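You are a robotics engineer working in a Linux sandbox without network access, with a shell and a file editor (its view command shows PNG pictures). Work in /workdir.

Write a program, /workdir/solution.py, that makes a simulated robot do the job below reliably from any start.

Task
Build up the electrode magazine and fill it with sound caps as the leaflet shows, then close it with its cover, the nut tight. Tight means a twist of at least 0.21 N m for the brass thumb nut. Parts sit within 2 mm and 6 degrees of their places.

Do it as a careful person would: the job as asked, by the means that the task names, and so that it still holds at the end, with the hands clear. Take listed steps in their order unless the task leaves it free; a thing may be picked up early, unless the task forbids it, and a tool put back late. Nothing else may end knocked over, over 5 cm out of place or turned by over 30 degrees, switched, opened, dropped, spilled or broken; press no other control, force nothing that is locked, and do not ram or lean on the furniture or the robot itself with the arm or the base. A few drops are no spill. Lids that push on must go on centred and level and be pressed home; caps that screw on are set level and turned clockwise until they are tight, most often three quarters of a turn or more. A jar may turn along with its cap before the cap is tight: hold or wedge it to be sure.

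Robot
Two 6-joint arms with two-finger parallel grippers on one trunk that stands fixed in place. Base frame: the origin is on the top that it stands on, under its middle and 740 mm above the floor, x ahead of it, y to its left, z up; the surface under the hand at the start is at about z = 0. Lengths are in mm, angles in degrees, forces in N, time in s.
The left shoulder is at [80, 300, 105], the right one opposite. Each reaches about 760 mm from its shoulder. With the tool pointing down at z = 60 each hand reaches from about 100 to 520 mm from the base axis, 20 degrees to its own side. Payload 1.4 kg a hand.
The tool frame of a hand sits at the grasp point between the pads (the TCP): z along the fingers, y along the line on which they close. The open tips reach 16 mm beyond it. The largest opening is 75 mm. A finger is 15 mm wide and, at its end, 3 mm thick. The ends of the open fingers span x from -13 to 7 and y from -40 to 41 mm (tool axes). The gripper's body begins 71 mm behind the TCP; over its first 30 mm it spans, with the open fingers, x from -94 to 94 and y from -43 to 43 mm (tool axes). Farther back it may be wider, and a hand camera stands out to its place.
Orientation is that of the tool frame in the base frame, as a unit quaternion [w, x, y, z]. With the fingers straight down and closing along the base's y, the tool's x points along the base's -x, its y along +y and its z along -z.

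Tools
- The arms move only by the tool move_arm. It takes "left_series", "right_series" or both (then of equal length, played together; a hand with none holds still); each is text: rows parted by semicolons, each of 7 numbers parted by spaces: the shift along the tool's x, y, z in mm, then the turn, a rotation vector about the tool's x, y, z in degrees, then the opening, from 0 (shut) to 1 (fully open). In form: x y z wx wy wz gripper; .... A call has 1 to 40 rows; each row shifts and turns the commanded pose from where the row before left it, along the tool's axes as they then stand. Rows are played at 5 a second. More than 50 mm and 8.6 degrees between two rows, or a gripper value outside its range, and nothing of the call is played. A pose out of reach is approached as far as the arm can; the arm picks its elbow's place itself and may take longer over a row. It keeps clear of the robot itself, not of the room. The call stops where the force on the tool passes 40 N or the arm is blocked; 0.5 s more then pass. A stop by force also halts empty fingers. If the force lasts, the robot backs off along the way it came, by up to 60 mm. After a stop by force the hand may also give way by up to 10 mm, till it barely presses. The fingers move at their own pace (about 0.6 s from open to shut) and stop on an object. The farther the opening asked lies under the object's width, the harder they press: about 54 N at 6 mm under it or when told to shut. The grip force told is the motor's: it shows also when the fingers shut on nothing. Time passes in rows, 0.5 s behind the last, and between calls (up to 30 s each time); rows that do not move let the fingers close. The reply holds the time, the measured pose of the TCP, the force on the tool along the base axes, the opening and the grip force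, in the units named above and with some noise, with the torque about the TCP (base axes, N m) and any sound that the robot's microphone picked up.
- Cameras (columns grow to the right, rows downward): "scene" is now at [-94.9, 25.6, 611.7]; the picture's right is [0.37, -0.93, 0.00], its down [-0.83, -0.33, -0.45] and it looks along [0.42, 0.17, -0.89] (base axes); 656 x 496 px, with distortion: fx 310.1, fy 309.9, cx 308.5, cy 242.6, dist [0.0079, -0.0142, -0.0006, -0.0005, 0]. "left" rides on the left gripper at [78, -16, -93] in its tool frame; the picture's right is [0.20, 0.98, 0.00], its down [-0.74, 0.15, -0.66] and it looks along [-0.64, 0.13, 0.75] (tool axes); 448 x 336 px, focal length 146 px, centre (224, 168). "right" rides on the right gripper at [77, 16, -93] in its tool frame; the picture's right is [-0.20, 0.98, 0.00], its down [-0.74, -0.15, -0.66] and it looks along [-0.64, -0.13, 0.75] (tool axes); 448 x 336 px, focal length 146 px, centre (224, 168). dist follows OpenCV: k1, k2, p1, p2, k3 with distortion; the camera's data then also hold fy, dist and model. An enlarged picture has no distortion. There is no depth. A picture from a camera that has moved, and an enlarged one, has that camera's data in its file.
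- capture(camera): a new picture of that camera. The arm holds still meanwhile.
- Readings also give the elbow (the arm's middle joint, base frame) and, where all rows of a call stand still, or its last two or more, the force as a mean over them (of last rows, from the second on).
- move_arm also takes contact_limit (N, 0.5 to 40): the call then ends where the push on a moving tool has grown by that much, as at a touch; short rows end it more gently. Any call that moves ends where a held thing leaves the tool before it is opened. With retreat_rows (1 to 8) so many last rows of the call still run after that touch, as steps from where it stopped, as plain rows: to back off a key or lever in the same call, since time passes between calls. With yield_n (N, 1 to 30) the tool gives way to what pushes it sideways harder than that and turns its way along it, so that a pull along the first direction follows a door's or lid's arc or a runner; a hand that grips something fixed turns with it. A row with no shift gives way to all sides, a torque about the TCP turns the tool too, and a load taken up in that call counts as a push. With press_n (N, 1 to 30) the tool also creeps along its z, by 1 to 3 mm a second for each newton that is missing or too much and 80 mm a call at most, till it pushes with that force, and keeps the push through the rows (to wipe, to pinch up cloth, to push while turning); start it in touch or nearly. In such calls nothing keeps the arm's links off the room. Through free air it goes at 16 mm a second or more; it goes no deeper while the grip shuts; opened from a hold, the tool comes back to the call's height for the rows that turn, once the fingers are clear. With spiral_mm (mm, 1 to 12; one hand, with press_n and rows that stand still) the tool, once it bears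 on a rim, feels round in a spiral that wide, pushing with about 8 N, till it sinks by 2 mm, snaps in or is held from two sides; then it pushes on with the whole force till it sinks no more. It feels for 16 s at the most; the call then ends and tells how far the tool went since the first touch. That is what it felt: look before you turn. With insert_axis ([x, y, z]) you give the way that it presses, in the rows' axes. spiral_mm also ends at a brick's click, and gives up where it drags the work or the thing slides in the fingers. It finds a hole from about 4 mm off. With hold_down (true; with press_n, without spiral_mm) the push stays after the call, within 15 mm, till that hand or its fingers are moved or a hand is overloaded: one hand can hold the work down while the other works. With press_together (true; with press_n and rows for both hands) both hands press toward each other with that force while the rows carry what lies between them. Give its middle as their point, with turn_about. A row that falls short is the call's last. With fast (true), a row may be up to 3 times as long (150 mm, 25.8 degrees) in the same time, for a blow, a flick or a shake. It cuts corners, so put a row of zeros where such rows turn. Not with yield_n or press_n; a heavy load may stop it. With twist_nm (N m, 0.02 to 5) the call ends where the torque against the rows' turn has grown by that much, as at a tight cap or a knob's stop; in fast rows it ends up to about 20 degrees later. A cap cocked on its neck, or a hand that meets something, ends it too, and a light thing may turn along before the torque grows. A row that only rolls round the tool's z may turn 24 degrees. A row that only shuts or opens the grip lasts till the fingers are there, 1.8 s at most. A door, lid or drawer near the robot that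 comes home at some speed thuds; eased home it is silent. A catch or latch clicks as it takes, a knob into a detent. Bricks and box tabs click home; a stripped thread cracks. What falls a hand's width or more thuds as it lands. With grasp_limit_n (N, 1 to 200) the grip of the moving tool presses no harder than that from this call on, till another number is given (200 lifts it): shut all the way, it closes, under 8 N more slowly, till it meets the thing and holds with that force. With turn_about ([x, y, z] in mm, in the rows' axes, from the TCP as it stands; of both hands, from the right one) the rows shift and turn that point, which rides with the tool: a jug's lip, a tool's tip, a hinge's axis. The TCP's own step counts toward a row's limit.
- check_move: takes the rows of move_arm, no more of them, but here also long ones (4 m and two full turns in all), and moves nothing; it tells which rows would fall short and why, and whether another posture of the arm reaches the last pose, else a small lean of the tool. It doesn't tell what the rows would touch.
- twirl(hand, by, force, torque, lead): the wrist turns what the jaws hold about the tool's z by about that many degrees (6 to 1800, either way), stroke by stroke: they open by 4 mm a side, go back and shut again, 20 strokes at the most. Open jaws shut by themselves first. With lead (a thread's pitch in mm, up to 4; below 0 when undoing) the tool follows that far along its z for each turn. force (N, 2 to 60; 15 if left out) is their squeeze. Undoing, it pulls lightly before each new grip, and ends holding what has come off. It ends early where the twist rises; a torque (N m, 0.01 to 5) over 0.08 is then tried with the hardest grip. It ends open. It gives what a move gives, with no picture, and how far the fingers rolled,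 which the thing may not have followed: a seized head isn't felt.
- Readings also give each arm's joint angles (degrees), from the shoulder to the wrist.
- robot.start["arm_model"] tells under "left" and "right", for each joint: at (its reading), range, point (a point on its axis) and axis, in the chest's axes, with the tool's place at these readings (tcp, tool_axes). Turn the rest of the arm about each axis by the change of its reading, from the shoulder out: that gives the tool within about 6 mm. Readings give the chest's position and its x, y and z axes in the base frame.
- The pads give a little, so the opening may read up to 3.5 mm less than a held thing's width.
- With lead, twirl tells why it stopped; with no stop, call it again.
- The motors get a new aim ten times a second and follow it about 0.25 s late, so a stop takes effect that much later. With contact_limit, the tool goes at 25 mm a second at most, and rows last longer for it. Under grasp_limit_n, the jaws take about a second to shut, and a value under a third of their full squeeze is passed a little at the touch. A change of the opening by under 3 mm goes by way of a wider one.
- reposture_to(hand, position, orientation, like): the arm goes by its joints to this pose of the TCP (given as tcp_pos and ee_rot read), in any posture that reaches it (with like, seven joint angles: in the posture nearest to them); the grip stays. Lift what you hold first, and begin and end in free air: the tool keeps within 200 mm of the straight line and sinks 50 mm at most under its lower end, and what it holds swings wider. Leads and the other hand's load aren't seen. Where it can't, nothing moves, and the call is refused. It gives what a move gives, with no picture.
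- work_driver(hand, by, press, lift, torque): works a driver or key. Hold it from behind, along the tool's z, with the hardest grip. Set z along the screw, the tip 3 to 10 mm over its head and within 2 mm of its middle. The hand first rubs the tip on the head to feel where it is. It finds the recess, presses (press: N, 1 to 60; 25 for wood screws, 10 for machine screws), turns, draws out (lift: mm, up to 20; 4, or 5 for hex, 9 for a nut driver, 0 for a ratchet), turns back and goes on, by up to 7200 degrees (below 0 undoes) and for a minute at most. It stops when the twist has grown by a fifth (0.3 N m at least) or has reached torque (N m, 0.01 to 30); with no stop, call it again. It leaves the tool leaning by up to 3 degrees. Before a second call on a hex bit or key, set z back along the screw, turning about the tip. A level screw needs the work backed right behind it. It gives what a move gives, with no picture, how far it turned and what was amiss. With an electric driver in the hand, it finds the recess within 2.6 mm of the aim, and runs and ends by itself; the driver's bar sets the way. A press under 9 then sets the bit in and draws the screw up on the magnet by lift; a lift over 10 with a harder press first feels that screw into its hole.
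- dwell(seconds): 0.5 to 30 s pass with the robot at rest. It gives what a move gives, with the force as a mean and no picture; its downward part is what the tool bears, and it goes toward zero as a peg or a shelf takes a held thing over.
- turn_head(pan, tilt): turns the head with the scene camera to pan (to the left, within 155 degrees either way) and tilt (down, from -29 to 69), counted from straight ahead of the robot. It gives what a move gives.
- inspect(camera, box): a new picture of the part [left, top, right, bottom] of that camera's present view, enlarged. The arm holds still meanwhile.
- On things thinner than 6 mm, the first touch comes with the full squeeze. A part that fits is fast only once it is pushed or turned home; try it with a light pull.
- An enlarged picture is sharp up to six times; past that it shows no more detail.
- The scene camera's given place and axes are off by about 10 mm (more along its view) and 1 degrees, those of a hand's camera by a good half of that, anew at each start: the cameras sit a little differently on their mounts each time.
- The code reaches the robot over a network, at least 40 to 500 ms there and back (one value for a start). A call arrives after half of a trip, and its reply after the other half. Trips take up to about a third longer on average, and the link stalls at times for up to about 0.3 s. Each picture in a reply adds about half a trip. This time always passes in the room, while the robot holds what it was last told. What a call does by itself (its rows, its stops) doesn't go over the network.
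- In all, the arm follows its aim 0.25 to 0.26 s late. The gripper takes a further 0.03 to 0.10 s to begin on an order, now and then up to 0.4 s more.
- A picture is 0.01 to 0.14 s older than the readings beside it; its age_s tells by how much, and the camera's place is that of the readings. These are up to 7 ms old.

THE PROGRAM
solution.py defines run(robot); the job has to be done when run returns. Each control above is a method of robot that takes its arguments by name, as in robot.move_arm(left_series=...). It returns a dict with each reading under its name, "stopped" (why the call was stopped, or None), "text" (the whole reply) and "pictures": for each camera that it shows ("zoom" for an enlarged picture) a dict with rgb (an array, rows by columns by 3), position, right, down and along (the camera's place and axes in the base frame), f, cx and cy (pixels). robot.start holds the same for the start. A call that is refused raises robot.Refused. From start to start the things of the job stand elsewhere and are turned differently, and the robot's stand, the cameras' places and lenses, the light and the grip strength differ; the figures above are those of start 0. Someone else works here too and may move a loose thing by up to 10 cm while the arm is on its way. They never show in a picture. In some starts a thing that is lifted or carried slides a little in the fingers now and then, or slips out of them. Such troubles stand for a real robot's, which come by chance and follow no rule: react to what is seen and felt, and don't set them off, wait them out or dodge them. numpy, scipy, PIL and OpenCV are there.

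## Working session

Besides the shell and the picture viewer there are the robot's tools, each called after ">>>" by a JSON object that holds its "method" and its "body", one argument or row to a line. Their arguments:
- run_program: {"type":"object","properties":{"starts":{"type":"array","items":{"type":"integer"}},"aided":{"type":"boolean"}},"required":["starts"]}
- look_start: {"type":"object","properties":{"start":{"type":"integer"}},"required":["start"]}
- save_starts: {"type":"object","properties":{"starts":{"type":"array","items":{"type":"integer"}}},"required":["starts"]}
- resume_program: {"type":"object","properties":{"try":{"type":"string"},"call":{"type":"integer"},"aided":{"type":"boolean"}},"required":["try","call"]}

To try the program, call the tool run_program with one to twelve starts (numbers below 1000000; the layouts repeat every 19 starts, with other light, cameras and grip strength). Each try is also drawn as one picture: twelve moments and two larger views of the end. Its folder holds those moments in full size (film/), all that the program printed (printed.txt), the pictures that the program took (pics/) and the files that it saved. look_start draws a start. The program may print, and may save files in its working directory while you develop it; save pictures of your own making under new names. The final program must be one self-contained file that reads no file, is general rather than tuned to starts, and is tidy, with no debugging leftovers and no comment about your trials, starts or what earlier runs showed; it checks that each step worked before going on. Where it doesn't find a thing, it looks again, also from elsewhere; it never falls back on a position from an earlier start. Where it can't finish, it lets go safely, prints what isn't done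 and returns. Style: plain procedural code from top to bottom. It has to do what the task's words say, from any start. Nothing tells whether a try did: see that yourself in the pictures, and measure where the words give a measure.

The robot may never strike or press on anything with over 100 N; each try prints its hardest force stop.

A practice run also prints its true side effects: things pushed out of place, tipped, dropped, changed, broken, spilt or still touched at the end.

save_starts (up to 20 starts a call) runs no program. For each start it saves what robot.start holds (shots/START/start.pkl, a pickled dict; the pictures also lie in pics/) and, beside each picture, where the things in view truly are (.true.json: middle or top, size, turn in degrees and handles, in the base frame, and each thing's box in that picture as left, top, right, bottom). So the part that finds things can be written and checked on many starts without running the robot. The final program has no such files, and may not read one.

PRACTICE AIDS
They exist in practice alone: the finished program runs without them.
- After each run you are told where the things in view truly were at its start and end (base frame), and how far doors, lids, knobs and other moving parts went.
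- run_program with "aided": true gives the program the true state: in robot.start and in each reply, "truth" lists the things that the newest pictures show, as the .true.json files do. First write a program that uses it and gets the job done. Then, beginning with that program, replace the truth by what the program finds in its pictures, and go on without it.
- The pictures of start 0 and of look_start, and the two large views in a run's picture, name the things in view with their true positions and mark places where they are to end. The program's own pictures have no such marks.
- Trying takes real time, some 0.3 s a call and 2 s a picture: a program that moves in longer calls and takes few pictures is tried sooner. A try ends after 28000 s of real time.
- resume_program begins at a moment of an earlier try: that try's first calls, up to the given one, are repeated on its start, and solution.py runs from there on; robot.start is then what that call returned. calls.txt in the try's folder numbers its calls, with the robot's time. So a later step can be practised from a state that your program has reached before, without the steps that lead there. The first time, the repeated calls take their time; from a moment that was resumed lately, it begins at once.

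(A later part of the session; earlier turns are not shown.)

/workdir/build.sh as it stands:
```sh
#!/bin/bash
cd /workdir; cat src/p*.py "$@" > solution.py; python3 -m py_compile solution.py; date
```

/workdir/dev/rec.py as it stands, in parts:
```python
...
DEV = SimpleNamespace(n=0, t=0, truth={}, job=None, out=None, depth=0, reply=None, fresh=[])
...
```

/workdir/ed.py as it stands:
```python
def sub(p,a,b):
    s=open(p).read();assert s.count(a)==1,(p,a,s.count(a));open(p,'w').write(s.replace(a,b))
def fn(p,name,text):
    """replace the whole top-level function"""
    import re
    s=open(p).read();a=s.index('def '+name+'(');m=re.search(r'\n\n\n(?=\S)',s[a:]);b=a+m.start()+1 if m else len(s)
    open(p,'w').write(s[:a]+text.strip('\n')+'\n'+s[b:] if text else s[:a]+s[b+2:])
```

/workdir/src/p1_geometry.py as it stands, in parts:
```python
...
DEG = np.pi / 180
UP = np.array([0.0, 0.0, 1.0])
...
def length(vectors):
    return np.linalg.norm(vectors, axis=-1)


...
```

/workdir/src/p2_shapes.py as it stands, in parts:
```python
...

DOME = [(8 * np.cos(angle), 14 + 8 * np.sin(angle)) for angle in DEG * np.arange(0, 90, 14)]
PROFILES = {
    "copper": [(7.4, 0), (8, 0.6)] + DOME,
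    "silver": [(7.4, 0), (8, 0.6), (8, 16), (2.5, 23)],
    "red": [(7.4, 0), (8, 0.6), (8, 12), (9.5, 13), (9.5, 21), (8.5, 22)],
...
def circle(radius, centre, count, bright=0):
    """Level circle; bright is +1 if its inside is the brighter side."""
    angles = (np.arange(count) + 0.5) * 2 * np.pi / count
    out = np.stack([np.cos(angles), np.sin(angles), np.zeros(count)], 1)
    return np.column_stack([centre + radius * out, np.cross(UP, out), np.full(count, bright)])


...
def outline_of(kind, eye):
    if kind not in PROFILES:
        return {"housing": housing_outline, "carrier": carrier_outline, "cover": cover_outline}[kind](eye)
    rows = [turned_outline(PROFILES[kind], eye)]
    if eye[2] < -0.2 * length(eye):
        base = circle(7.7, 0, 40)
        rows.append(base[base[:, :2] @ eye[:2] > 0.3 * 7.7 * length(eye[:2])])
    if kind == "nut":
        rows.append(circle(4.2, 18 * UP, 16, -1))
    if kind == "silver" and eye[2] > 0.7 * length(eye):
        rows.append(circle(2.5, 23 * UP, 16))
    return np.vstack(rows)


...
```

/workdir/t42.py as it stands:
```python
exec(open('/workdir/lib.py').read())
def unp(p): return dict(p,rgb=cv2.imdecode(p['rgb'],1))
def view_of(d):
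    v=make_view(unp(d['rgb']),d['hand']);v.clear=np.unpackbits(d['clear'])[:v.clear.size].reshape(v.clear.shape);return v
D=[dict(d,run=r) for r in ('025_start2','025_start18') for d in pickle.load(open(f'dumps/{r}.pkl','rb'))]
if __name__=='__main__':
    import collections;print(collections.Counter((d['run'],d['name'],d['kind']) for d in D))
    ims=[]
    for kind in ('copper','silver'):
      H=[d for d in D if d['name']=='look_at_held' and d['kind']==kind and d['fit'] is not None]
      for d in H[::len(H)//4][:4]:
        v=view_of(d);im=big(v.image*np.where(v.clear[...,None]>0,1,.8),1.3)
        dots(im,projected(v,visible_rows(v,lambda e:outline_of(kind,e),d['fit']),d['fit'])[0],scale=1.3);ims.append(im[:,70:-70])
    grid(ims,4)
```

```bash
cd /workdir; cat src/pa_nut.py src/pz_run.py dev/rec.py dev/silveronly.py dev/nutonly.py; cat lib.py ev.py state.py
```

```text
# ---------------------------------------------------------------------------------------------
# Screwing on the nut
# ---------------------------------------------------------------------------------------------

NUT_HOLD = shift(z=16 + GRIP_HEIGHT["nut"]) @ turn(1, np.pi)
NUT_SEAT = DISH_FLOOR + 41
TIGHT = 0.21  # N m


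def nut_pose(job, yaw, height):
    return job.fixed["housing"] @ shift(z=height) @ turn(2, yaw)


def stroke_yaws(job, hand):
    """The longest run of headings through which the hand can turn the nut clockwise."""
    yaws = -DEG * np.arange(0, 720, 10)
    tools = nut_pose(job, yaws, NUT_SEAT) @ np.linalg.inv(NUT_HOLD)
    possible = np.isfinite(pose_costs(job, hand, tools, WIDTH["nut"] + 16, (2, 15)))
    return yaws[largest_part(possible & (np.abs(rough_joints(job, hand, tools)[:, 5]) < 108 * DEG))]


def turn_hand(job, hand, yaws, height, hold, stride=5.0, **limits):
    path = [exact_joints(job, hand, nut_pose(job, yaw, height) @ np.linalg.inv(hold)) for yaw in yaws]
    return follow(job, hand, path, stride=stride, rest=2, **limits)


def nut_height(job, hand):
    """Height of the held nut's foot above the work top, or None if it isn't seen on the spindle."""
    if look_at_magazine(job, hand) and look_at_held(job, hand):
        offset = held_offset(job, hand, job.fixed["housing"])
        if length(offset[:2]) < 3:
            return offset[2]
    return None


def start_thread(job, hand, yaws):
    """Set the nut on the spindle and turn it, lightly pressed, until it holds against a pull."""
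    for _ in range(5):
        if not line_up(job, hand, lambda: nut_pose(job, yaws[0], NUT_SEAT), 0.5):
            return False
        lower(job, hand, hold_of(job, hand)[:3, 3], SPINDLE_TOP - 5)
        height = nut_height(job, hand)
        if height and height < SPINDLE_TOP - 0.5:
            turn_hand(job, hand, yaws, height - 6, hold_of(job, hand), twist_nm=0.45)
        yaw = heading((np.linalg.inv(job.fixed["housing"]) @ tool_pose(job, hand) @ hold_of(job, hand))[:3, 0])
        turn_hand(job, hand, [yaw], SPINDLE_TOP + 5, hold_of(job, hand))
        height = nut_height(job, hand)
        if height and height < SPINDLE_TOP - 2:
            return turn_hand(job, hand, [yaw], height, hold_of(job, hand))
    return False


def regrip_nut(job, hand, yaws, height):
    """Open the fingers, turn them back to the start of a stroke and shut them on the nut again."""
    arm = job.arms[hand]
    done = [heading((np.linalg.inv(nut_pose(job, yaw, 0)) @ tool_pose(job, hand) @ NUT_HOLD)[:3, 0]) for yaw in yaws]
    follow(job, hand, [], WIDTH["nut"] + 18, rest=2)
    part, arm.part = arm.part, None
    turn_hand(job, hand, yaws[np.argmin(np.abs(done))::-1], height + 1, NUT_HOLD, 15.0)
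    look_at_magazine(job, hand)
    aim(job, hand, NUT_HOLD[:3, 3], nut_pose(job, 0, height)[:3, 3], 1.5)
    lower(job, hand, NUT_HOLD[:3, 3], height + 0.5)
    follow(job, hand, [], 0.0, rest=2)
    arm.part = part
    arm.seen = np.linalg.inv(tool_pose(job, hand) @ camera_mount(job, hand)) @ nut_pose(job, yaws[0], height)
    return is_holding(job, hand)


def twist_felt(job, hand):
    """The twist that the hand puts on what it holds, as a mean of some readings."""
    twists = []
    for _ in range(2):
        note(job, job.robot.dwell(seconds=0.5))
        twists.append(job.arms[hand].twist)
    return np.mean(twists)


def tighten(job, hand, yaws, height, free):
    """Turn the nut on in small steps. Returns the most twist beyond that of the free nut."""
    most = 0.0
    for angle in np.arange(2, 25, 2):
        turn_hand(job, hand, [yaws[0] - angle * DEG], height - 1, hold_of(job, hand))
        most = max(most, twist_felt(job, hand) - free)
        if most > 1.8 * TIGHT or (angle > 10 and most < 0.1):
            break
    return most


def run_down(job, hand, yaws):
    """Run the started nut down stroke by stroke. Returns whether it ends on the cover and tight."""
    height, free, rounds = nut_height(job, hand) or SPINDLE_TOP - 5, [0.12], 0
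    for _ in range(400 // len(yaws)):
        if not regrip_nut(job, hand, yaws, height):
            continue
        if turn_hand(job, hand, yaws, height - 1, hold_of(job, hand), twist_nm=0.3):
            free.append(job.arms[hand].twist)
            height = nut_height(job, hand) or height
            if free[-1] < np.median(free[:-1]) + 0.2:
                continue
        if regrip_nut(job, hand, yaws, height):
            twist = tighten(job, hand, yaws, height, np.median(free))
            height = nut_height(job, hand) or height
            rounds += twist > 0.1
            if twist > 1.8 * TIGHT or rounds == 3:
                return twist > 1.2 * TIGHT and height < NUT_SEAT + 2
    return False


# ---------------------------------------------------------------------------------------------
# The job, step by step
# ---------------------------------------------------------------------------------------------

ORDER = {"carrier": "cap carrier", "red": "red end stop", "copper": "copper cap", "silver": "silver cap",
         "cover": "clear cover", "nut": "thumb nut"}
MOST_STEPS, MOST_SETBACKS = 70, 12
SEAT_HEIGHT = {"carrier": DISH_FLOOR, "cover": DISH_FLOOR + 25, "nut": NUT_SEAT}


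def seat_pose(job, kind, ring=None):
    if kind in SEAT_HEIGHT:
        return job.fixed["housing"] @ shift(z=SEAT_HEIGHT[kind])
    return job.fixed["carrier"] @ shift(*RING_CENTRES[ring, :2])


def free_rings(job, kind):
    taken = [thing.ring for thing in job.seated]
    return [ring for ring, wants in enumerate(RING_KINDS) if wants == kind and ring not in taken] or [None]


def seat_part(job, hand):
    """Put the held part in a seat, or, where the hand can't reach one, down for another grasp."""
    arm = job.arms[hand]
    thing, hold = arm.part, squared_hold(hold_of(job, hand), arm.part.kind)
    options = []
    for ring in free_rings(job, thing.kind):
        seat = seat_pose(job, thing.kind, ring)
        goals, costs = seat_options(job, hand, thing.kind, hold, seat, 5)
        options.append((costs.min(), ring, np.linalg.inv(seat) @ goals[np.argmin(costs)]))
    cost, thing.ring, turned = min(options, key=lambda option: option[0])
    if cost == np.inf:
        return set_down(job, hand)
    if thing.kind == "nut":
        yaws = stroke_yaws(job, hand)
        if len(yaws) < 5 or not start_thread(job, hand, yaws):
            return False
        job.tight = run_down(job, hand, yaws)
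    elif not put_in(job, hand, lambda: seat_pose(job, thing.kind, thing.ring) @ turned):
        return False
    thing.pose = seat_pose(job, thing.kind, thing.ring)
    if thing.kind == "carrier":
        job.fixed["carrier"] = thing.pose
        forget(job, "carrier", spread=np.diag((POSE_UNITS * [0.5, 0.5, 0.2, 0.1, 0.1, 0.8]) ** 2))
    job.seated.append(thing)
    let_go(job, hand)
    if thing.kind in RING_KINDS:
        is_in_ring(job, hand, thing)
    return True


def fetch(job, kind):
    """Move one part of a kind a step on. Returns False where the work top has to be surveyed anew."""
    def candidates():
        return [thing for thing in job.loose if thing.kind == kind and thing.relays < 4]

    if all(thing.misses for thing in candidates()):
        search_with_hands(job, kind)
    seat = seat_pose(job, kind, free_rings(job, kind)[0])
    for thing in sorted(candidates(), key=lambda thing: length((thing.pose - seat)[:3, 3]) - 500 * min(thing.support, 0.6)
                        + 1000 * (thing.misses - (thing.relays > 0))):
        plan = plan_grasp(job, thing, seat)
        if plan:
            break
    else:
        return False
    hand, grasp = plan
    if not park(job, OTHER[hand]):
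        return False
    if not job.arms[hand].known:
        return calibrate(job, hand)
    outcome = pick(job, hand, thing, grasp)
    return outcome == "moved" or (outcome == "held" and seat_part(job, hand))


def clear_hands(job):
    """Set down what a hand still holds, and take both arms out of the way."""
    for hand, arm in job.arms.items():
        if arm.part is not None and is_holding(job, hand):
            set_down(job, hand)
        if arm.part is not None and not is_holding(job, hand):
            arm.part = None
        park(job, hand)


def run(robot):
    job, surveyed, setbacks = new_job(robot), False, 0
    for _ in range(MOST_STEPS):
        kind = next((kind for kind in ORDER if wanted(job, kind)), None)
        if kind is None or setbacks > MOST_SETBACKS:
            break
        if not surveyed:
            clear_hands(job)
        surveyed = (surveyed or survey(job)) and fetch(job, kind)
        setbacks += not surveyed
    clear_hands(job)
    for kind in ORDER:
        if wanted(job, kind):
            print(f"Not done: {wanted(job, kind)} x {ORDER[kind]} not in place.")
    if not job.tight:
        print("Not done: the nut is not tight.")


import pickle, time, traceback, functools
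np.set_printoptions(precision=1, suppress=True, linewidth=200)
DEV = SimpleNamespace(n=0, t=0, truth={}, job=None, out=None, depth=0, reply=None, fresh=[])
SHORT = {'black cap carrier': 'carrier', 'red end stop': 'red', 'domed copper cap': 'copper', 'pointed silver cap': 'silver',
         'clear magazine cover': 'cover', 'brass thumb nut': 'nut', 'burnt welding cap': 'burnt'}

def log(*a):
    DEV.out.write(f"{DEV.n:4d} {DEV.t:6.1f} " + "  " * DEV.depth + " ".join(f"{x:.2f}" if isinstance(x, (float, np.floating)) else str(x) for x in a) + "\n"); DEV.out.flush()

def pack(r):
    r = dict(r); r['pictures'] = {k: dict(p, rgb=cv2.imencode('.png', np.asarray(p['rgb']))[1]) for k, p in (r.get('pictures') or {}).items()}
    return r

def seen_reply(name, k, r):
    DEV.n += 1; DEV.t = r.get('time_s', DEV.t); DEV.reply = r
    if r.get('truth'): DEV.fresh = r['truth']
    if r.get('stopped'): log('STOPPED', name, r['stopped'], r.get('left_contact_force'), r.get('right_contact_force'))
    if name == 'twirl' or 'out of reach' in r.get('text', '') or 'fall short' in r.get('text', ''): log(name.upper(), [l for l in r['text'].split('\n') if not l.startswith(('left_', 'right_', 'chest', 'head', 'time'))], [r.get(h + n) for h in SIDE for n in ('_contact_force', '_torque') if not DEV.job.arms[h].parked])
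    if r.get('sound') or 'sound' in r.get('text', ''): log('SOUND', [l for l in r.get('text', '').split('\n') if 'sound' in l])

class Capped(BaseException): pass
DEV.cap, DEV.wall = 1900, 2300

class Recorder:
    def __init__(s, robot):
        s.robot, s.start, s.Refused, s.f = robot, robot.start, robot.Refused, open('rec.pkl', 'wb')
        pickle.dump(('start', {}, pack(robot.start)), s.f)
    def __getattr__(s, name):
        def call(**k):
            if DEV.n > DEV.cap or time.time() - DEV.t0 > DEV.wall: raise Capped()
            try: r = getattr(s.robot, name)(**k)
            except s.Refused as e:
                pickle.dump((name, k, str(e)), s.f); s.f.flush(); DEV.n += 1; log('REFUSED', name, e); raise
            pickle.dump((name, k, pack(r)), s.f); s.f.flush(); seen_reply(name, k, r)
            return r
        return call

def traced(name, before=None, after=None):
    f = globals()[name]
    @functools.wraps(f)
    def g(*a, **k):
        if before:
            log(name, *before(*a, **k)); DEV.depth += 1
        try: r = f(*a, **k)
        finally: DEV.depth -= bool(before)
        if after:
            x = after(r, *a, **k)
            if x is not None: log(name, '->', *x)
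        return r
    globals()[name] = g

def p3(pose): return pose[:3, 3]
def fitx(fit): return ('none',) if not fit else ('sup', fit.support, 'surp', fit.surprise, 'n', fit.count)
def true_near(kind, point):
    c = [t for t in DEV.fresh if SHORT.get(t['name']) == kind]
    if not c: return ''
    t = min(c, key=lambda t: length(np.array(t['centre']) - point))
    return f"true {t['centre']} tilt {t['tilt']}"
def heldx(job, hand):
    arm = job.arms[hand]
    if arm.part is None: return ()
    pose = tool_pose(job, hand) @ hold_of(job, hand)
    rel = np.linalg.inv(job.fixed['housing']) @ pose
    return ('rel', p3(rel), 'lean', lean(rel) / DEG, 'yaw', heading(rel[:3, 0]) / DEG, 'open', arm.opening, true_near(arm.part.kind, middle(SimpleNamespace(kind=arm.part.kind, pose=pose))))
def thingx(t): return (t.kind, middle(t), 'lean', round(float(lean(t.pose) / DEG), 1))
def keep(job): DEV.job = job; return None

traced('new_job', None, lambda r, *a: keep(r))
traced('survey', lambda job: (), lambda r, job: (r, 'housing', p3(job.fixed['housing']) if job.fixed else None, '; '.join(f"{t.kind} {middle(t).round().astype(int)} {'L' * int(is_lying(t.pose))} {t.support:.2f}" for t in job.loose)))
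traced('park', None, lambda r, job, hand: None if r else (hand, r))
traced('calibrate', lambda job, hand: (hand,), lambda r, job, hand: (r, 'zero', job.errors[SLOT[hand, 'zero']] / DEG, 'base', job.errors[SLOT[hand, 'base']] / POSE_UNITS, 'mount', job.errors[SLOT[hand, 'mount']] / POSE_UNITS))
traced('find_fingers', None, lambda r, *a: (r,))
traced('look_at_magazine', None, lambda r, job, hand, *a, **k: fitx(r) + ((step_between(r.prior, r.pose) / POSE_UNITS,) if r else ()) + heldx(job, hand))
traced('look_at_part', None, lambda r, job, hand, thing, *a: fitx(r) + ((step_between(r.prior, r.pose) / POSE_UNITS,) if r else ()) + thingx(thing) + (true_near(thing.kind, middle(thing)),))
traced('look_at_held', None, lambda r, job, hand, *a: fitx(r) + ((step_between(r.prior, r.pose) / POSE_UNITS,) if r else ()) + heldx(job, hand))
traced('plan_grasp', None, lambda r, job, thing, seat: thingx(thing) + ((r[0], 'tilt', (np.pi - lean(r[1])) / DEG, 'q', rough_joints(job, *r) / DEG) if r else ('none',)))
for _n in ('pick', 'set_down', 'put_in', 'let_go', 'seat_part'):
    traced(_n, lambda job, hand, *a, **k: (hand,), lambda r, *a, **k: (r,))
traced('move_tool', None, lambda r, job, hand, pose, rises, *a, **k: (r, np.array(rises), 'miss', p3(tool_pose(job, hand)) - p3(lifted(hand, pose, rises[-1])), 'F', DEV.reply.get(hand + '_contact_force')))
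for _n in ('line_up', 'run_down', 'start_thread', 'tighten'):
    traced(_n, lambda job, hand, *a, **k: (hand,), lambda r, *a, **k: (r,))
for _n in ('aim', 'lower', 'twist_felt', 'regrip_nut'):
    traced(_n, None, lambda r, *a, **k: (r,))
traced('turn_hand', None, lambda r, job, hand, *a, **k: (r, DEV.reply.get(hand + '_torque'), 'q6', job.arms[hand].q[5] / DEG))
traced('travel', None, lambda r, *a, **k: None if r else (r,))

traced('is_in_ring', None, lambda r, job, hand, thing: fitx(r) + ((step_between(r.prior, r.pose) / POSE_UNITS,) if r else ()) + (true_near(thing.kind, middle(thing)),))
traced('learn_from_touch', None, lambda r, job, hand, *a: heldx(job, hand))
traced('search_with_hands', lambda job, kind: (kind,), lambda r, job, kind: [thingx(t) + (round(t.support, 2),) for t in job.loose if t.kind == kind])
DEV.fails, DEV.skip = 0, set()
_fetch, _wanted = fetch, wanted
def wanted(job, kind): return 0 if kind in DEV.skip else _wanted(job, kind)
def fetch(job, kind):
    n = len(job.seated); r = _fetch(job, kind)
    DEV.fails = 0 if len(job.seated) > n else DEV.fails + (not r)
    if DEV.fails >= 4:
        log('NOTE skip', kind); DEV.skip.add(kind); DEV.fails = 0
        if kind in ('carrier', 'cover'): raise Capped()
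    return r

real_run = run
def run(robot):
    DEV.out = open('log.txt', 'w'); t0 = DEV.t0 = time.time()
    try: real_run(Recorder(robot))
    except Capped: log('NOTE capped')
    except Exception:
        log(traceback.format_exc()); print(traceback.format_exc()[-600:])
    log('END', time.time() - t0)
ORDER = {"carrier": "c", "silver": "s"}
DEV.cap, DEV.wall = 450, 750


ORDER = ("carrier", "cover", "nut")
import glob,pickle,json,time,sys
for f in sorted(glob.glob('/workdir/src/p*.py')): exec(compile(open(f).read(),f,'exec'))
np.set_printoptions(precision=2,suppress=True,linewidth=200)
def loadpic(path):
    c=json.load(open(path+'.json'))
    for k in ('position','right','down','along'): c[k]=np.array(c[k])
    c['rgb']=cv2.imread(path+'.png')[:,:,::-1].copy();return c
def dots(im,uv,col=(0,255,0),scale=1,r=12):
    for u,v in uv:
        if abs(u)<5000 and abs(v)<5000: cv2.circle(im,(int((u+.5)*scale*16-8),int((v+.5)*scale*16-8)),r,col,-1,cv2.LINE_AA,4)
def big(rgb,scale=1): return cv2.resize(np.ascontiguousarray(rgb[:,:,::-1]).astype(np.uint8),None,fx=scale,fy=scale,interpolation=cv2.INTER_CUBIC)
def grid(ims,cols,path='/workdir/pics/a.png'):
    h=max(i.shape[0] for i in ims);w=max(i.shape[1] for i in ims);ims=[np.pad(i,((0,h-i.shape[0]),(0,w-i.shape[1]),(0,0))) for i in ims]
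    while len(ims)%cols: ims.append(0*ims[0])
    cv2.imwrite(path,np.vstack([np.hstack(ims[i:i+cols]) for i in range(0,len(ims),cols)]))
import sys,re,glob,collections
# ev.py RUNNO [starts] : one-line story of each try
for d in sorted(glob.glob(f'/workdir/runs/{sys.argv[1]}_start*'),key=lambda d:int(d.split('start')[-1])):
    if len(sys.argv)>2 and d.split('start')[-1] not in sys.argv[2:]: continue
    out=[];kind='';tries=0
    for l in open(d+'/log.txt'):
        w=l.split()
        if len(w)<3 or not w[0].isdigit(): 
            if 'Error' in l: out.append(l.strip()[:100])
            continue
        n,e=w[0],' '.join(w[2:])
        if e.startswith('plan_grasp'): 
            kind=w[4][:3] if w[4]!='carrier' else 'CAR';tries=0
            if e.endswith('none'): out.append(f'NOPLAN-{kind}')
        elif e=='survey': out.append(f'SURVEY@{n}')
        elif e.startswith('pick ->') and 'held' not in e: out.append(f'{w[-1]}-{kind}@{n}')
        elif e.startswith('line_up ->'):
            tries+=1
            if 'False' in e: out.append(f'NOLINE@{n}')
        elif e.startswith('put_in ->'): out.append(f'{kind}{"" if tries==1 else "*"+str(tries)+"@"+n}' if 'True' in e else f'NOPUT-{kind}@{n}')
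        elif e.startswith('set_down ->'): out.append('r' if 'True' in e else f'NOSET@{n}')
        elif e.startswith('run_down ->'): out.append('NUT='+w[-1])
        elif e.startswith('tighten ->'): out.append('tw'+w[-1])
        elif e.startswith('is_in_ring -> none'): out.append(f'NOTSEEN@{n}')
        elif e.startswith('search_with_hands') and '->' not in e: out.append(f'SWEEP-{w[-1][:3]}@{n}')
        elif e.startswith('REFUSED'): out.append(f'REFUSED@{n}')
        elif e.startswith('start_thread ->'): out.append(f'thread{tries}'+('' if 'True' in e else 'FAIL'))
        elif e.startswith('STOPPED') and 'torque grew' not in e: out.append(('SLIP' if 'left the tool' in e else 'FORCE' if 'force' in e else 'STOP')+f'-{kind}@{n}')
        elif e.startswith('MOVE_ARM'): out.append(f'REACH@{n}')
        elif e.startswith('SOUND'): out.append(f'SOUND@{n}')
        elif e.startswith('calibrate -> False'): out.append(f'NOCAL@{n}')
        elif e.startswith('NOTE'): out.append('_'.join(w[3:])[:30]+f'@{n}')
        elif e.startswith('END'): out.append(f'END n={n} t={w[1]} wall={w[-1]}')
    s=[];
    for o in out:
        b=o.split('@')[0]
        if s and s[-1][0]==b: s[-1][2]+=1
        else: s.append([b,o,1])
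    t=' '.join(o+(f'x{c}' if c>1 else '') for b,o,c in s)
    print(d.split('start')[-1],':',t if len(t)<1100 else t[:800]+' ... '+t[-300:])
"""state.py RUN upto : replay and pickle the job as it was at the last plan_grasp -> /tmp/RUN_upto.pkl"""
import os
os.environ['OMP_NUM_THREADS']='1';os.environ['OPENBLAS_NUM_THREADS']='1'
from play import *
cv2.setNumThreads(1)
run,upto=sys.argv[1],int(sys.argv[2]);G,R=setup('/workdir/runs/'+run);job=go(G,R,upto)
job.robot=job.wides=None;pickle.dump(job,open(f'/tmp/{run}_{upto}.pkl','wb'))
```

```bash
cd /workdir; cat t43.py; cat play.py | head -80; cat tab.py | head -30; ls runs | tail -30
```

```text
exec(open('/workdir/t42.py').read().split("if __name__")[0])
NAME={'copper':'domed copper cap','silver':'pointed silver cap'};HALF={'copper':11,'silver':11.5}
def items(kind):
    out=[]
    for d in D:
        if d['name']=='look_at_held' and d['kind']==kind and d['fit'] is not None:
            W=d['cam']@d['fit'];rel=(np.linalg.inv(d['fixed']['housing'])@W)[:3,3]
            if length(rel[:2])<75 and rel[2]>35:
                t=min([t for t in d['truth'] if t['name']==NAME[kind]],key=lambda t:length(np.array(t['centre'])-W[:3,3]-11*UP))
                out.append((view_of(d),d,t))
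    return out
for r,f in (('025_start0','held_025_start0.pkl'),): pass
def test(kind,I,prof):
    PROFILES[kind]=prof;E=[]
    for v,d,t in I:
        hold=d['mount']@d['fit'];sp=spread_about(hold,shift(*PAD),np.array([3,1,3,0.7,2.5,0.7]))
        f=refine(v,lambda e:outline_of(kind,e),d['fit'],d['fit'],sp,4);f=refine(v,lambda e:outline_of(kind,e),f.pose,f.pose,sp,2)
        W=d['cam']@f.pose;E.append([W[2,3]+HALF[kind]-t['centre'][2],lean(W)/DEG-t['tilt'],f.support,np.arctan2(W[:3,2]@d['cam'][:3,2]*[1,1,0][0]+0,1)/DEG])
    E=np.array(E);return np.median(E,0),E.std(0)
I=items('copper');print(len(I))
def dome(h,top,flat=0): return [(7.4,0),(8,.6)]+[(flat+(8-flat)*np.cos(a),h+(top-h)*np.sin(a)) for a in DEG*np.arange(0,90,14)]
for args in ((14,22),(14.3,22.3),(14.6,22.6),(15,22),(16,22,2),(15,22,1),(17,22,3)):
    print(args,*test('copper',I,dome(*args)))
for b in (0.2,0.4): print('foot',b,*test('copper',I,[(8-b,0),(8,b)]+dome(14,22)[2:]))
I=items('silver');print(len(I))
for p in ([(7.4,0),(8,.6),(8,16),(2.5,23)],[(7.6,0),(8,.4),(8,16),(2.5,23)],[(7.4,0),(8,.6),(8,16),(2.7,23)],[(7.6,0),(8,.4),(8,16),(2.7,23)]):
    print(p,*test('silver',I,p))
"""play.py RUNDIR : offline replay of a recorded try with the solution.py of that try (or SRC=path). Gives load(), PLAY."""
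import pickle,cv2,numpy as np,sys,os,io
def load(d):
    R=[];f=open(d+'/rec.pkl','rb')
    while True:
        try: R.append(pickle.load(f))
        except Exception: break
    return R
def unpack(r):
    r=dict(r);r['pictures']={k:dict(p,rgb=cv2.imdecode(p['rgb'],1)) for k,p in r['pictures'].items()};return r
class Stop(BaseException): pass
class Player:
    class Refused(Exception): pass
    def __init__(s,R,G,upto=1e9): s.R=R;s.G=G;s.start=unpack(R[0][2]);s.i=0;s.upto=upto
    def __getattr__(s,name):
        def call(**k):
            s.i+=1
            if s.i>=len(s.R) or s.i>s.upto: raise Stop()
            n,kk,r=s.R[s.i]
            if n!=name: print('DIVERGED at',s.i,n,name);raise Stop()
            if isinstance(r,str): s.G['DEV'].n+=1;raise s.Refused(r)
            r=unpack(r);s.G['seen_reply'](name,k,r);return r
        return call
def setup(d,src=None,out=None):
    G={'__name__':'sol'};p=src or d+'/solution.py';exec(compile(open(p).read(),p,'exec'),G)
    G['DEV'].out=out or io.StringIO();return G,load(d)
def go(G,R,upto=1e9):
    try: G['real_run'](Player(R,G,upto))
    except Stop: pass
    return G['DEV'].job
def overlay(G,store):
    """Keep (call number, view, outline, fits) of every search."""
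    f=G['search']
    def g(view,outline,priors,*a,**k):
        r=f(view,outline,priors,*a,**k);store.append((G['DEV'].n,view,outline,priors,r));return r
    G['search']=g
def draw(G,item,scale=1,prior=False):
    n,view,outline,priors,fits=item
    im=cv2.resize(np.ascontiguousarray(np.clip(view.image*np.where(view.clear[...,None]>0,1,.7),0,255)[:,:,::-1]).astype(np.uint8),None,fx=scale,fy=scale,interpolation=cv2.INTER_CUBIC)
    for pose,col in ([(priors[0][0],(255,0,255))] if prior or not fits else [])+[(f.pose,(0,255,0)) for f in fits[:1]]:
        rows=G['visible_rows'](view,outline,pose)
        for u,v in G['projected'](view,rows,pose)[0]: cv2.circle(im,(int((u+.5)*scale*16-8),int((v+.5)*scale*16-8)),12,col,-1,cv2.LINE_AA,4)
    cv2.putText(im,f"{n} "+(f"{fits[0].support:.2f}" if fits else ''),(4,16),0,.5,(0,255,255),1,cv2.LINE_AA);return im
def grid(ims,cols,path='/workdir/pics/a.png'):
    h=max(i.shape[0] for i in ims);w=max(i.shape[1] for i in ims);ims=[np.pad(i,((0,h-i.shape[0]),(0,w-i.shape[1]),(0,0))) for i in ims]
    while len(ims)%cols: ims.append(0*ims[0])
    cv2.imwrite(path,np.vstack([np.hstack(ims[i:i+cols]) for i in range(0,len(ims),cols)]))
if __name__=='__main__':
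    # play.py RUN first last [cols] [scale]: overlays of the searches between these calls
    d='/workdir/runs/'+sys.argv[1];a,b=int(sys.argv[2]),int(sys.argv[3]);G,R=setup(d);S=[];overlay(G,S)
    try: go(G,R,b)
    except Exception as e: print('EXC',repr(e))
    S=[s for s in S if a<=s[0]<=b];print(len(S))
    grid([draw(G,s,float(sys.argv[5]) if len(sys.argv)>5 else 1) for s in S],int(sys.argv[4]) if len(sys.argv)>4 else 4)
import json,pickle,numpy as np
short={'black cap carrier':'CAR','red end stop':'RED','domed copper cap':'cu','pointed silver cap':'ag','clear magazine cover':'COV','brass thumb nut':'NUT','burnt welding cap':'burnt','blue cap tray':'TRAY','leaflet':'LEAF'}
def things(i):
    T={}
    for c in ('scene','left','right'):
        for t in json.load(open(f'/workdir/shots/{i}/pics/000_{c}.true.json'))['things']:
            T[(t['name'],tuple(t['centre']))]=t
    return list(T.values())
if __name__=='__main__':
  for i in range(19):
    s=pickle.load(open(f'/workdir/shots/{i}/start.pkl','rb'))
    print('==',i,'L',s['left_tcp_pos'],'R',s['right_tcp_pos'],s['head pan, tilt'],s['pictures']['scene']['position'],s['pictures']['scene']['f'],s['pictures']['left']['f'])
    print('  '+'; '.join(f"{short.get(t['name'],t['name'])} {int(t['centre'][0])},{int(t['centre'][1])},{int(t['centre'][2])}"+(f" y{int(t['yaw'])}" if t['name'] in('black cap carrier','leaflet','blue cap tray') or t['tilt'] else '')+(f" TILT{t['tilt']}" if t['tilt'] else '') for t in sorted(things(i),key=lambda t:t['name'])))
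018_start1
018_start2
018_start4
018_start8
019_start6
020_start6
021_start6
022_start6
023_start6
024_start6
025_start0
025_start11
025_start13
025_start16
025_start18
025_start2
025_start3
025_start5
026_start1
026_start10
026_start12
026_start14
026_start15
026_start17
026_start18
026_start4
026_start6
026_start7
026_start8
026_start9
```

```bash
cd /workdir; cp -r src src_bak_s7; python3 - <<'E'
from ed import *
sub('src/p2_shapes.py','DOME = [(8 * np.cos(angle), 14 + 8 * np.sin(angle)) for angle in DEG * np.arange(0, 90, 14)]','DOME = [(1.4 + 6.6 * np.cos(angle), 15.4 + 6.6 * np.sin(angle)) for angle in DEG * np.arange(0, 90, 14)]')
sub('src/p2_shapes.py','(8, 16), (2.5, 23)]','(8, 16), (2.6, 23)]')
sub('src/p2_shapes.py','''    if kind == "silver" and eye[2] > 0.7 * length(eye):
        rows.append(circle(2.5, 23 * UP, 16))''','''    if kind == "silver" and eye[2] > 0.6 * length(eye):
        rows.append(circle(2.6, 23 * UP, 28))''')
E
cat > dev/nutonly.py <<'E'
ORDER = {"carrier": "c", "cover": "v", "nut": "n"}
DEV.cap, DEV.wall = 700, 1100
E
./build.sh dev/rec.py dev/nutonly.py; python3 tab.py
```

```text
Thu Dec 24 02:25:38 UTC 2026
== 0 L [396.2, 291.8, 116.6] R [390.3, -219.1, 122.8] [21.5, 63.0] [-94.9  25.6 611.7] 310.1 146.3
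  CAR 268,371,13 y29; NUT 579,62,9; burnt 245,-37,14; COV 456,516,8; cu 287,-188,11; cu 107,170,11; cu 408,-144,11; cu 429,-94,11; cu 173,-89,15; cu 166,108,11; LEAF 601,-249,133 y-149; ag 177,-177,16; ag 417,-4,12; ag 363,258,12; ag 494,117,12; RED 271,10,11
== 1 L [400.0, 291.9, 112.7] R [400.8, -292.5, 122.0] [-7.7, 54.8] [-79.8 -10.9 622.5] 288.4 146.3
  CAR 241,49,13 y-177; TRAY 275,-425,5 y-90; NUT 150,-258,9; burnt 299,-353,14; burnt 251,-449,14; COV 317,264,8; cu 117,-147,11; cu 474,-221,11; cu 344,-595,11; cu 436,-306,11; cu 425,-208,11; cu 413,-258,11; ag 207,-603,12; ag 299,-588,12; ag 184,-303,8 y-168 TILT90; RED 394,-143,11
== 2 L [399.3, 291.9, 115.7] R [187.7, -628.7, 116.1] [-16.9, 55.6] [-83.5 -23.2 621.4] 348.1 146.3
  CAR 179,-5,13 y3; TRAY 325,-475,5 y-90; NUT 393,-93,9; burnt 301,-499,14; COV 269,183,8; cu 470,-399,11; cu 472,-356,11; cu 391,-492,15; cu 510,-457,11; cu 281,-647,11; cu 334,-460,15; ag 198,-126,12; ag 385,-629,12; ag 460,-573,12; ag 449,-206,12; RED 161,-404,11
== 3 L [398.5, 292.8, 114.7] R [187.5, -629.2, 116.0] [-11.0, 61.1] [-88.6 -13.9 614.1] 309.0 146.3
  CAR 228,52,13 y-48; TRAY 279,-441,5 y-89; NUT 474,-241,9; burnt 255,-465,14; COV 339,268,8; cu 64,-123,11; cu 412,-266,11; cu 211,-400,15; cu 426,-327,11; cu 223,-586,11; cu 165,-303,11; ag 305,-526,16; ag 191,-442,16; ag 418,-188,12; ag 463,-513,12; RED 118,-160,11
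== 4 L [400.6, 292.3, 117.2] R [184.0, -525.3, 122.9] [-8.8, 58.8] [-85.1 -11.6 617. ] 356.2 146.3
  CAR 154,-177,13 y-53; NUT 547,-29,9; COV 271,182,8; cu 768,-151,11; cu 512,-109,11; cu 546,-301,15; cu 235,-273,11; cu 277,-210,11; cu 325,-322,11; LEAF 654,219,133 y-45; ag 652,-79,12; ag 680,-453,12; ag 527,-483,12; ag 280,-264,12; RED 543,-406,15; vacuum flask 375,530,127
== 5 L [399.4, 292.8, 114.7] R [187.2, -628.9, 116.5] [-15.4, 65.7] [-96.4 -17.5 608.5] 289.1 146.3
  CAR 168,-23,13 y-68; TRAY 305,-479,5 y-82; NUT 471,9,9; burnt 284,-507,14; burnt 319,-405,14; COV 292,218,8; cu 183,-209,11; cu 326,-550,15; cu 483,-376,11; cu 256,-470,15; cu 504,-133,11; ag 248,-398,16; ag 445,-434,12; ag 184,-658,12; ag 429,-319,12; RED 488,-274,11
== 6 L [400.2, 292.2, 114.7] R [400.3, -292.0, 122.4] [0.4, 60.3] [-8.410e+01  5.000e-01  6.113e+02] 344.5 146.3
  CAR 154,-169,13 y-7; TRAY 566,-318,5 y-45; NUT 564,-66,9; burnt 532,-250,14; COV 142,145,8; cu 614,-107,11; cu 315,-336,11; cu 425,-421,11; cu 650,-161,11; cu 511,-383,15; cu 473,-40,11; ag 484,-88,12; ag 384,-304,12; ag 538,-323,16; ag 668,-346,16; RED 684,-238,11
== 7 L [399.9, 292.9, 114.9] R [398.5, -292.8, 122.5] [2.7, 56.9] [-81.8   3.7 619.6] 329.0 146.3
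  CAR 113,148,13 y-132; TRAY 566,-318,5 y-45; NUT 520,-5,9; burnt 532,-250,14; COV 360,109,8; cu 266,-342,11; cu 498,-92,11; cu 707,-422,11; cu 231,-148,11; cu 536,-382,15; cu 363,-300,11; ag 646,-167,12; ag 457,-266,12 y30 TILT66; ag 287,-65,12; ag 623,-349,16; RED 555,-108,11
== 8 L [400.2, 292.2, 106.4] R [400.6, -293.1, 122.7] [-20.7, 61.8] [-92.8 -25.4 613.3] 338.5 146.3
  CAR 195,8,13 y4; TRAY 337,-489,5 y-86; NUT 507,-107,9; burnt 356,-416,14; burnt 314,-515,14; COV 452,173,8; cu 474,-193,11; cu 499,-248,11; cu 155,-453,11; cu 210,-277,11; cu 363,-556,15; ag 396,-452,16; ag 159,-558,12; ag 314,-117,12; ag 458,-362,8 y-54 TILT90; RED 439,-196,11
== 9 L [399.4, 292.4, 117.3] R [308.4, -293.0, 124.7] [10.5, 54.9] [-80.5  14.7 622.4] 315.4 146.3
  CAR 536,278,13 y-123; TRAY 212,-35,5 y-135; NUT 418,21,9; COV 754,378,8; cu 183,195,11; cu 544,113,11; cu 464,-43,11; cu 392,-63,11; cu 219,237,11; cu 260,91,8 y-32 TILT90; hand brush 297,-524,39; ag 167,-98,16; ag 123,-141,12; ag 99,131,12; ag 339,-126,12; RED 136,178,11
== 10 L [398.4, 292.8, 114.7] R [400.9, -292.0, 122.4] [10.7, 55.0] [-80.6  15.1 622.3] 364.7 146.3
  CAR 357,370,13 y37; NUT 495,234,9; burnt 280,-2,14; COV 745,452,8; cu 72,-151,11; cu 438,43,11; cu 204,-129,15; cu 554,99,11; cu 401,-120,11; cu 484,71,11; hand brush 297,-524,39; ag 232,259,12; ag 296,277,12; ag 332,27,12; ag 192,42,16; RED 378,5,11
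== 11 L [399.3, 292.6, 111.3] R [400.1, -292.3, 127.0] [25.9, 54.8] [-87.2  35.4 622.5] 353.6 146.3
  CAR 414,357,13 y42; NUT 596,90,9; COV 629,413,8; cu 280,210,11; cu 445,8,11; cu 414,-68,11; cu 104,50,11; cu 259,261,11; cu 519,9,11; hand brush 297,-524,39; LEAF 652,-80,133 y-128; ag 127,170,12; ag 250,111,12; ag 187,69,16; ag 380,-103,12; RED 455,-54,11
== 12 L [400.2, 291.6, 115.5] R [398.5, -293.3, 122.8] [9.4, 59.6] [-86.2  12.1 616. ] 340.0 146.3
  CAR 604,200,13 y-20; NUT 264,255,9; burnt 302,-2,14; COV 711,391,8; cu 467,69,8 y-138 TILT90; cu 311,-212,11; cu 178,250,11; cu 235,215,11; cu 182,156,11; cu 238,-164,15; hand brush 297,-524,39; ag -19,-78,12; ag 252,-53,16; ag 511,-25,12; ag 407,-73,12; RED 497,72,11
== 13 L [398.5, 292.9, 114.6] R [399.1, -292.9, 122.1] [-9.5, 60.7] [-87.9 -12.1 614.5] 336.2 146.3
  CAR 139,-34,13 y-175; TRAY 319,-495,5 y-90; NUT 436,27,9; burnt 344,-423,14; burnt 295,-519,14; COV 232,203,8; cu 492,-364,11; cu 468,-228,11; cu 296,-677,11; cu 293,-423,15; cu 435,-349,11; cu 484,-278,11; LEAF 648,-143,133 y-96; ag 326,-585,16; ag 229,-523,16; ag 483,-325,12
== 14 L [399.2, 292.1, 117.3] R [307.2, -293.5, 124.9] [5.1, 59.3] [-85.1   6.6 616.4] 357.3 146.3
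  CAR 377,326,13 y53; TRAY 177,-71,5 y-135; NUT 365,-45,9; burnt 245,-37,14; COV 672,332,8; cu 172,-169,15; cu 309,-207,11; cu 285,-258,11; cu 267,-195,11; cu 12,-146,11; cu 153,-13,15; ag 142,104,12; ag 461,178,12; ag 239,27,12; ag 502,94,12; RED 315,-133,11
== 15 L [399.6, 291.2, 115.5] R [400.3, -291.4, 122.6] [8.9, 52.8] [-77.6  12.9 625.4] 313.6 146.3
  CAR 380,367,13 y94; NUT 471,229,9; burnt 245,-37,14; COV 717,379,8; cu 218,-115,15; cu 209,178,11; cu 368,-53,11; cu 433,-92,11; cu 414,-6,11; cu 292,-17,11; hand brush 262,-559,39; ag 262,254,12; ag 336,-98,8 y-143 TILT90; ag 293,-153,12; ag 243,-218,12; RED 147,-144,15
== 16 L [307.5, 292.2, 127.2] R [399.6, -292.4, 122.5] [-5.3, 60.6] [-87.   -6.8 614.7] 313.9 146.3
  CAR 146,-147,13 y136; TRAY 566,-318,5 y-45; NUT 407,7,9; burnt 532,-250,14; burnt 566,-352,14; COV 238,126,8; cu 567,-82,11; cu 486,-351,15; cu 547,-44,11; cu 478,-514,11; cu 525,-96,11; ag 295,-347,12; ag 419,-281,12; ag 719,-181,12; ag 673,-207,12; RED 413,-369,11
== 17 L [399.2, 292.8, 117.0] R [307.4, -292.8, 124.6] [8.4, 55.2] [-80.4  11.7 622. ] 364.4 146.3
  CAR 520,212,13 y-40; TRAY 177,-71,5 y-135; NUT 452,9,9; burnt 245,-37,14; COV 688,326,8; cu 131,229,11; cu 199,156,11; cu 410,-36,11; cu 311,-26,8 y145 TILT90; cu 382,-81,11; cu 136,-25,15; ag 214,-67,16; ag 178,120,12; ag 224,-129,16; ag 247,-235,12; RED 304,-187,11
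== 18 L [398.4, 292.3, 113.5] R [387.9, -217.3, 128.4] [16.3, 55.2] [-82.8  22.7 621.9] 337.4 146.3
  CAR 415,375,13 y-13; NUT 476,30,9; burnt 280,-2,14; COV 621,233,8; cu 277,83,11; cu 327,-32,15; cu 120,1,15; cu 444,-1,11; cu 169,-93,15; cu 460,-78,11; LEAF 587,-227,133 y-153; ag 92,58,12; ag 343,14,12; ag 383,-99,12; ag 316,-130,12; RED 178,18,15
```

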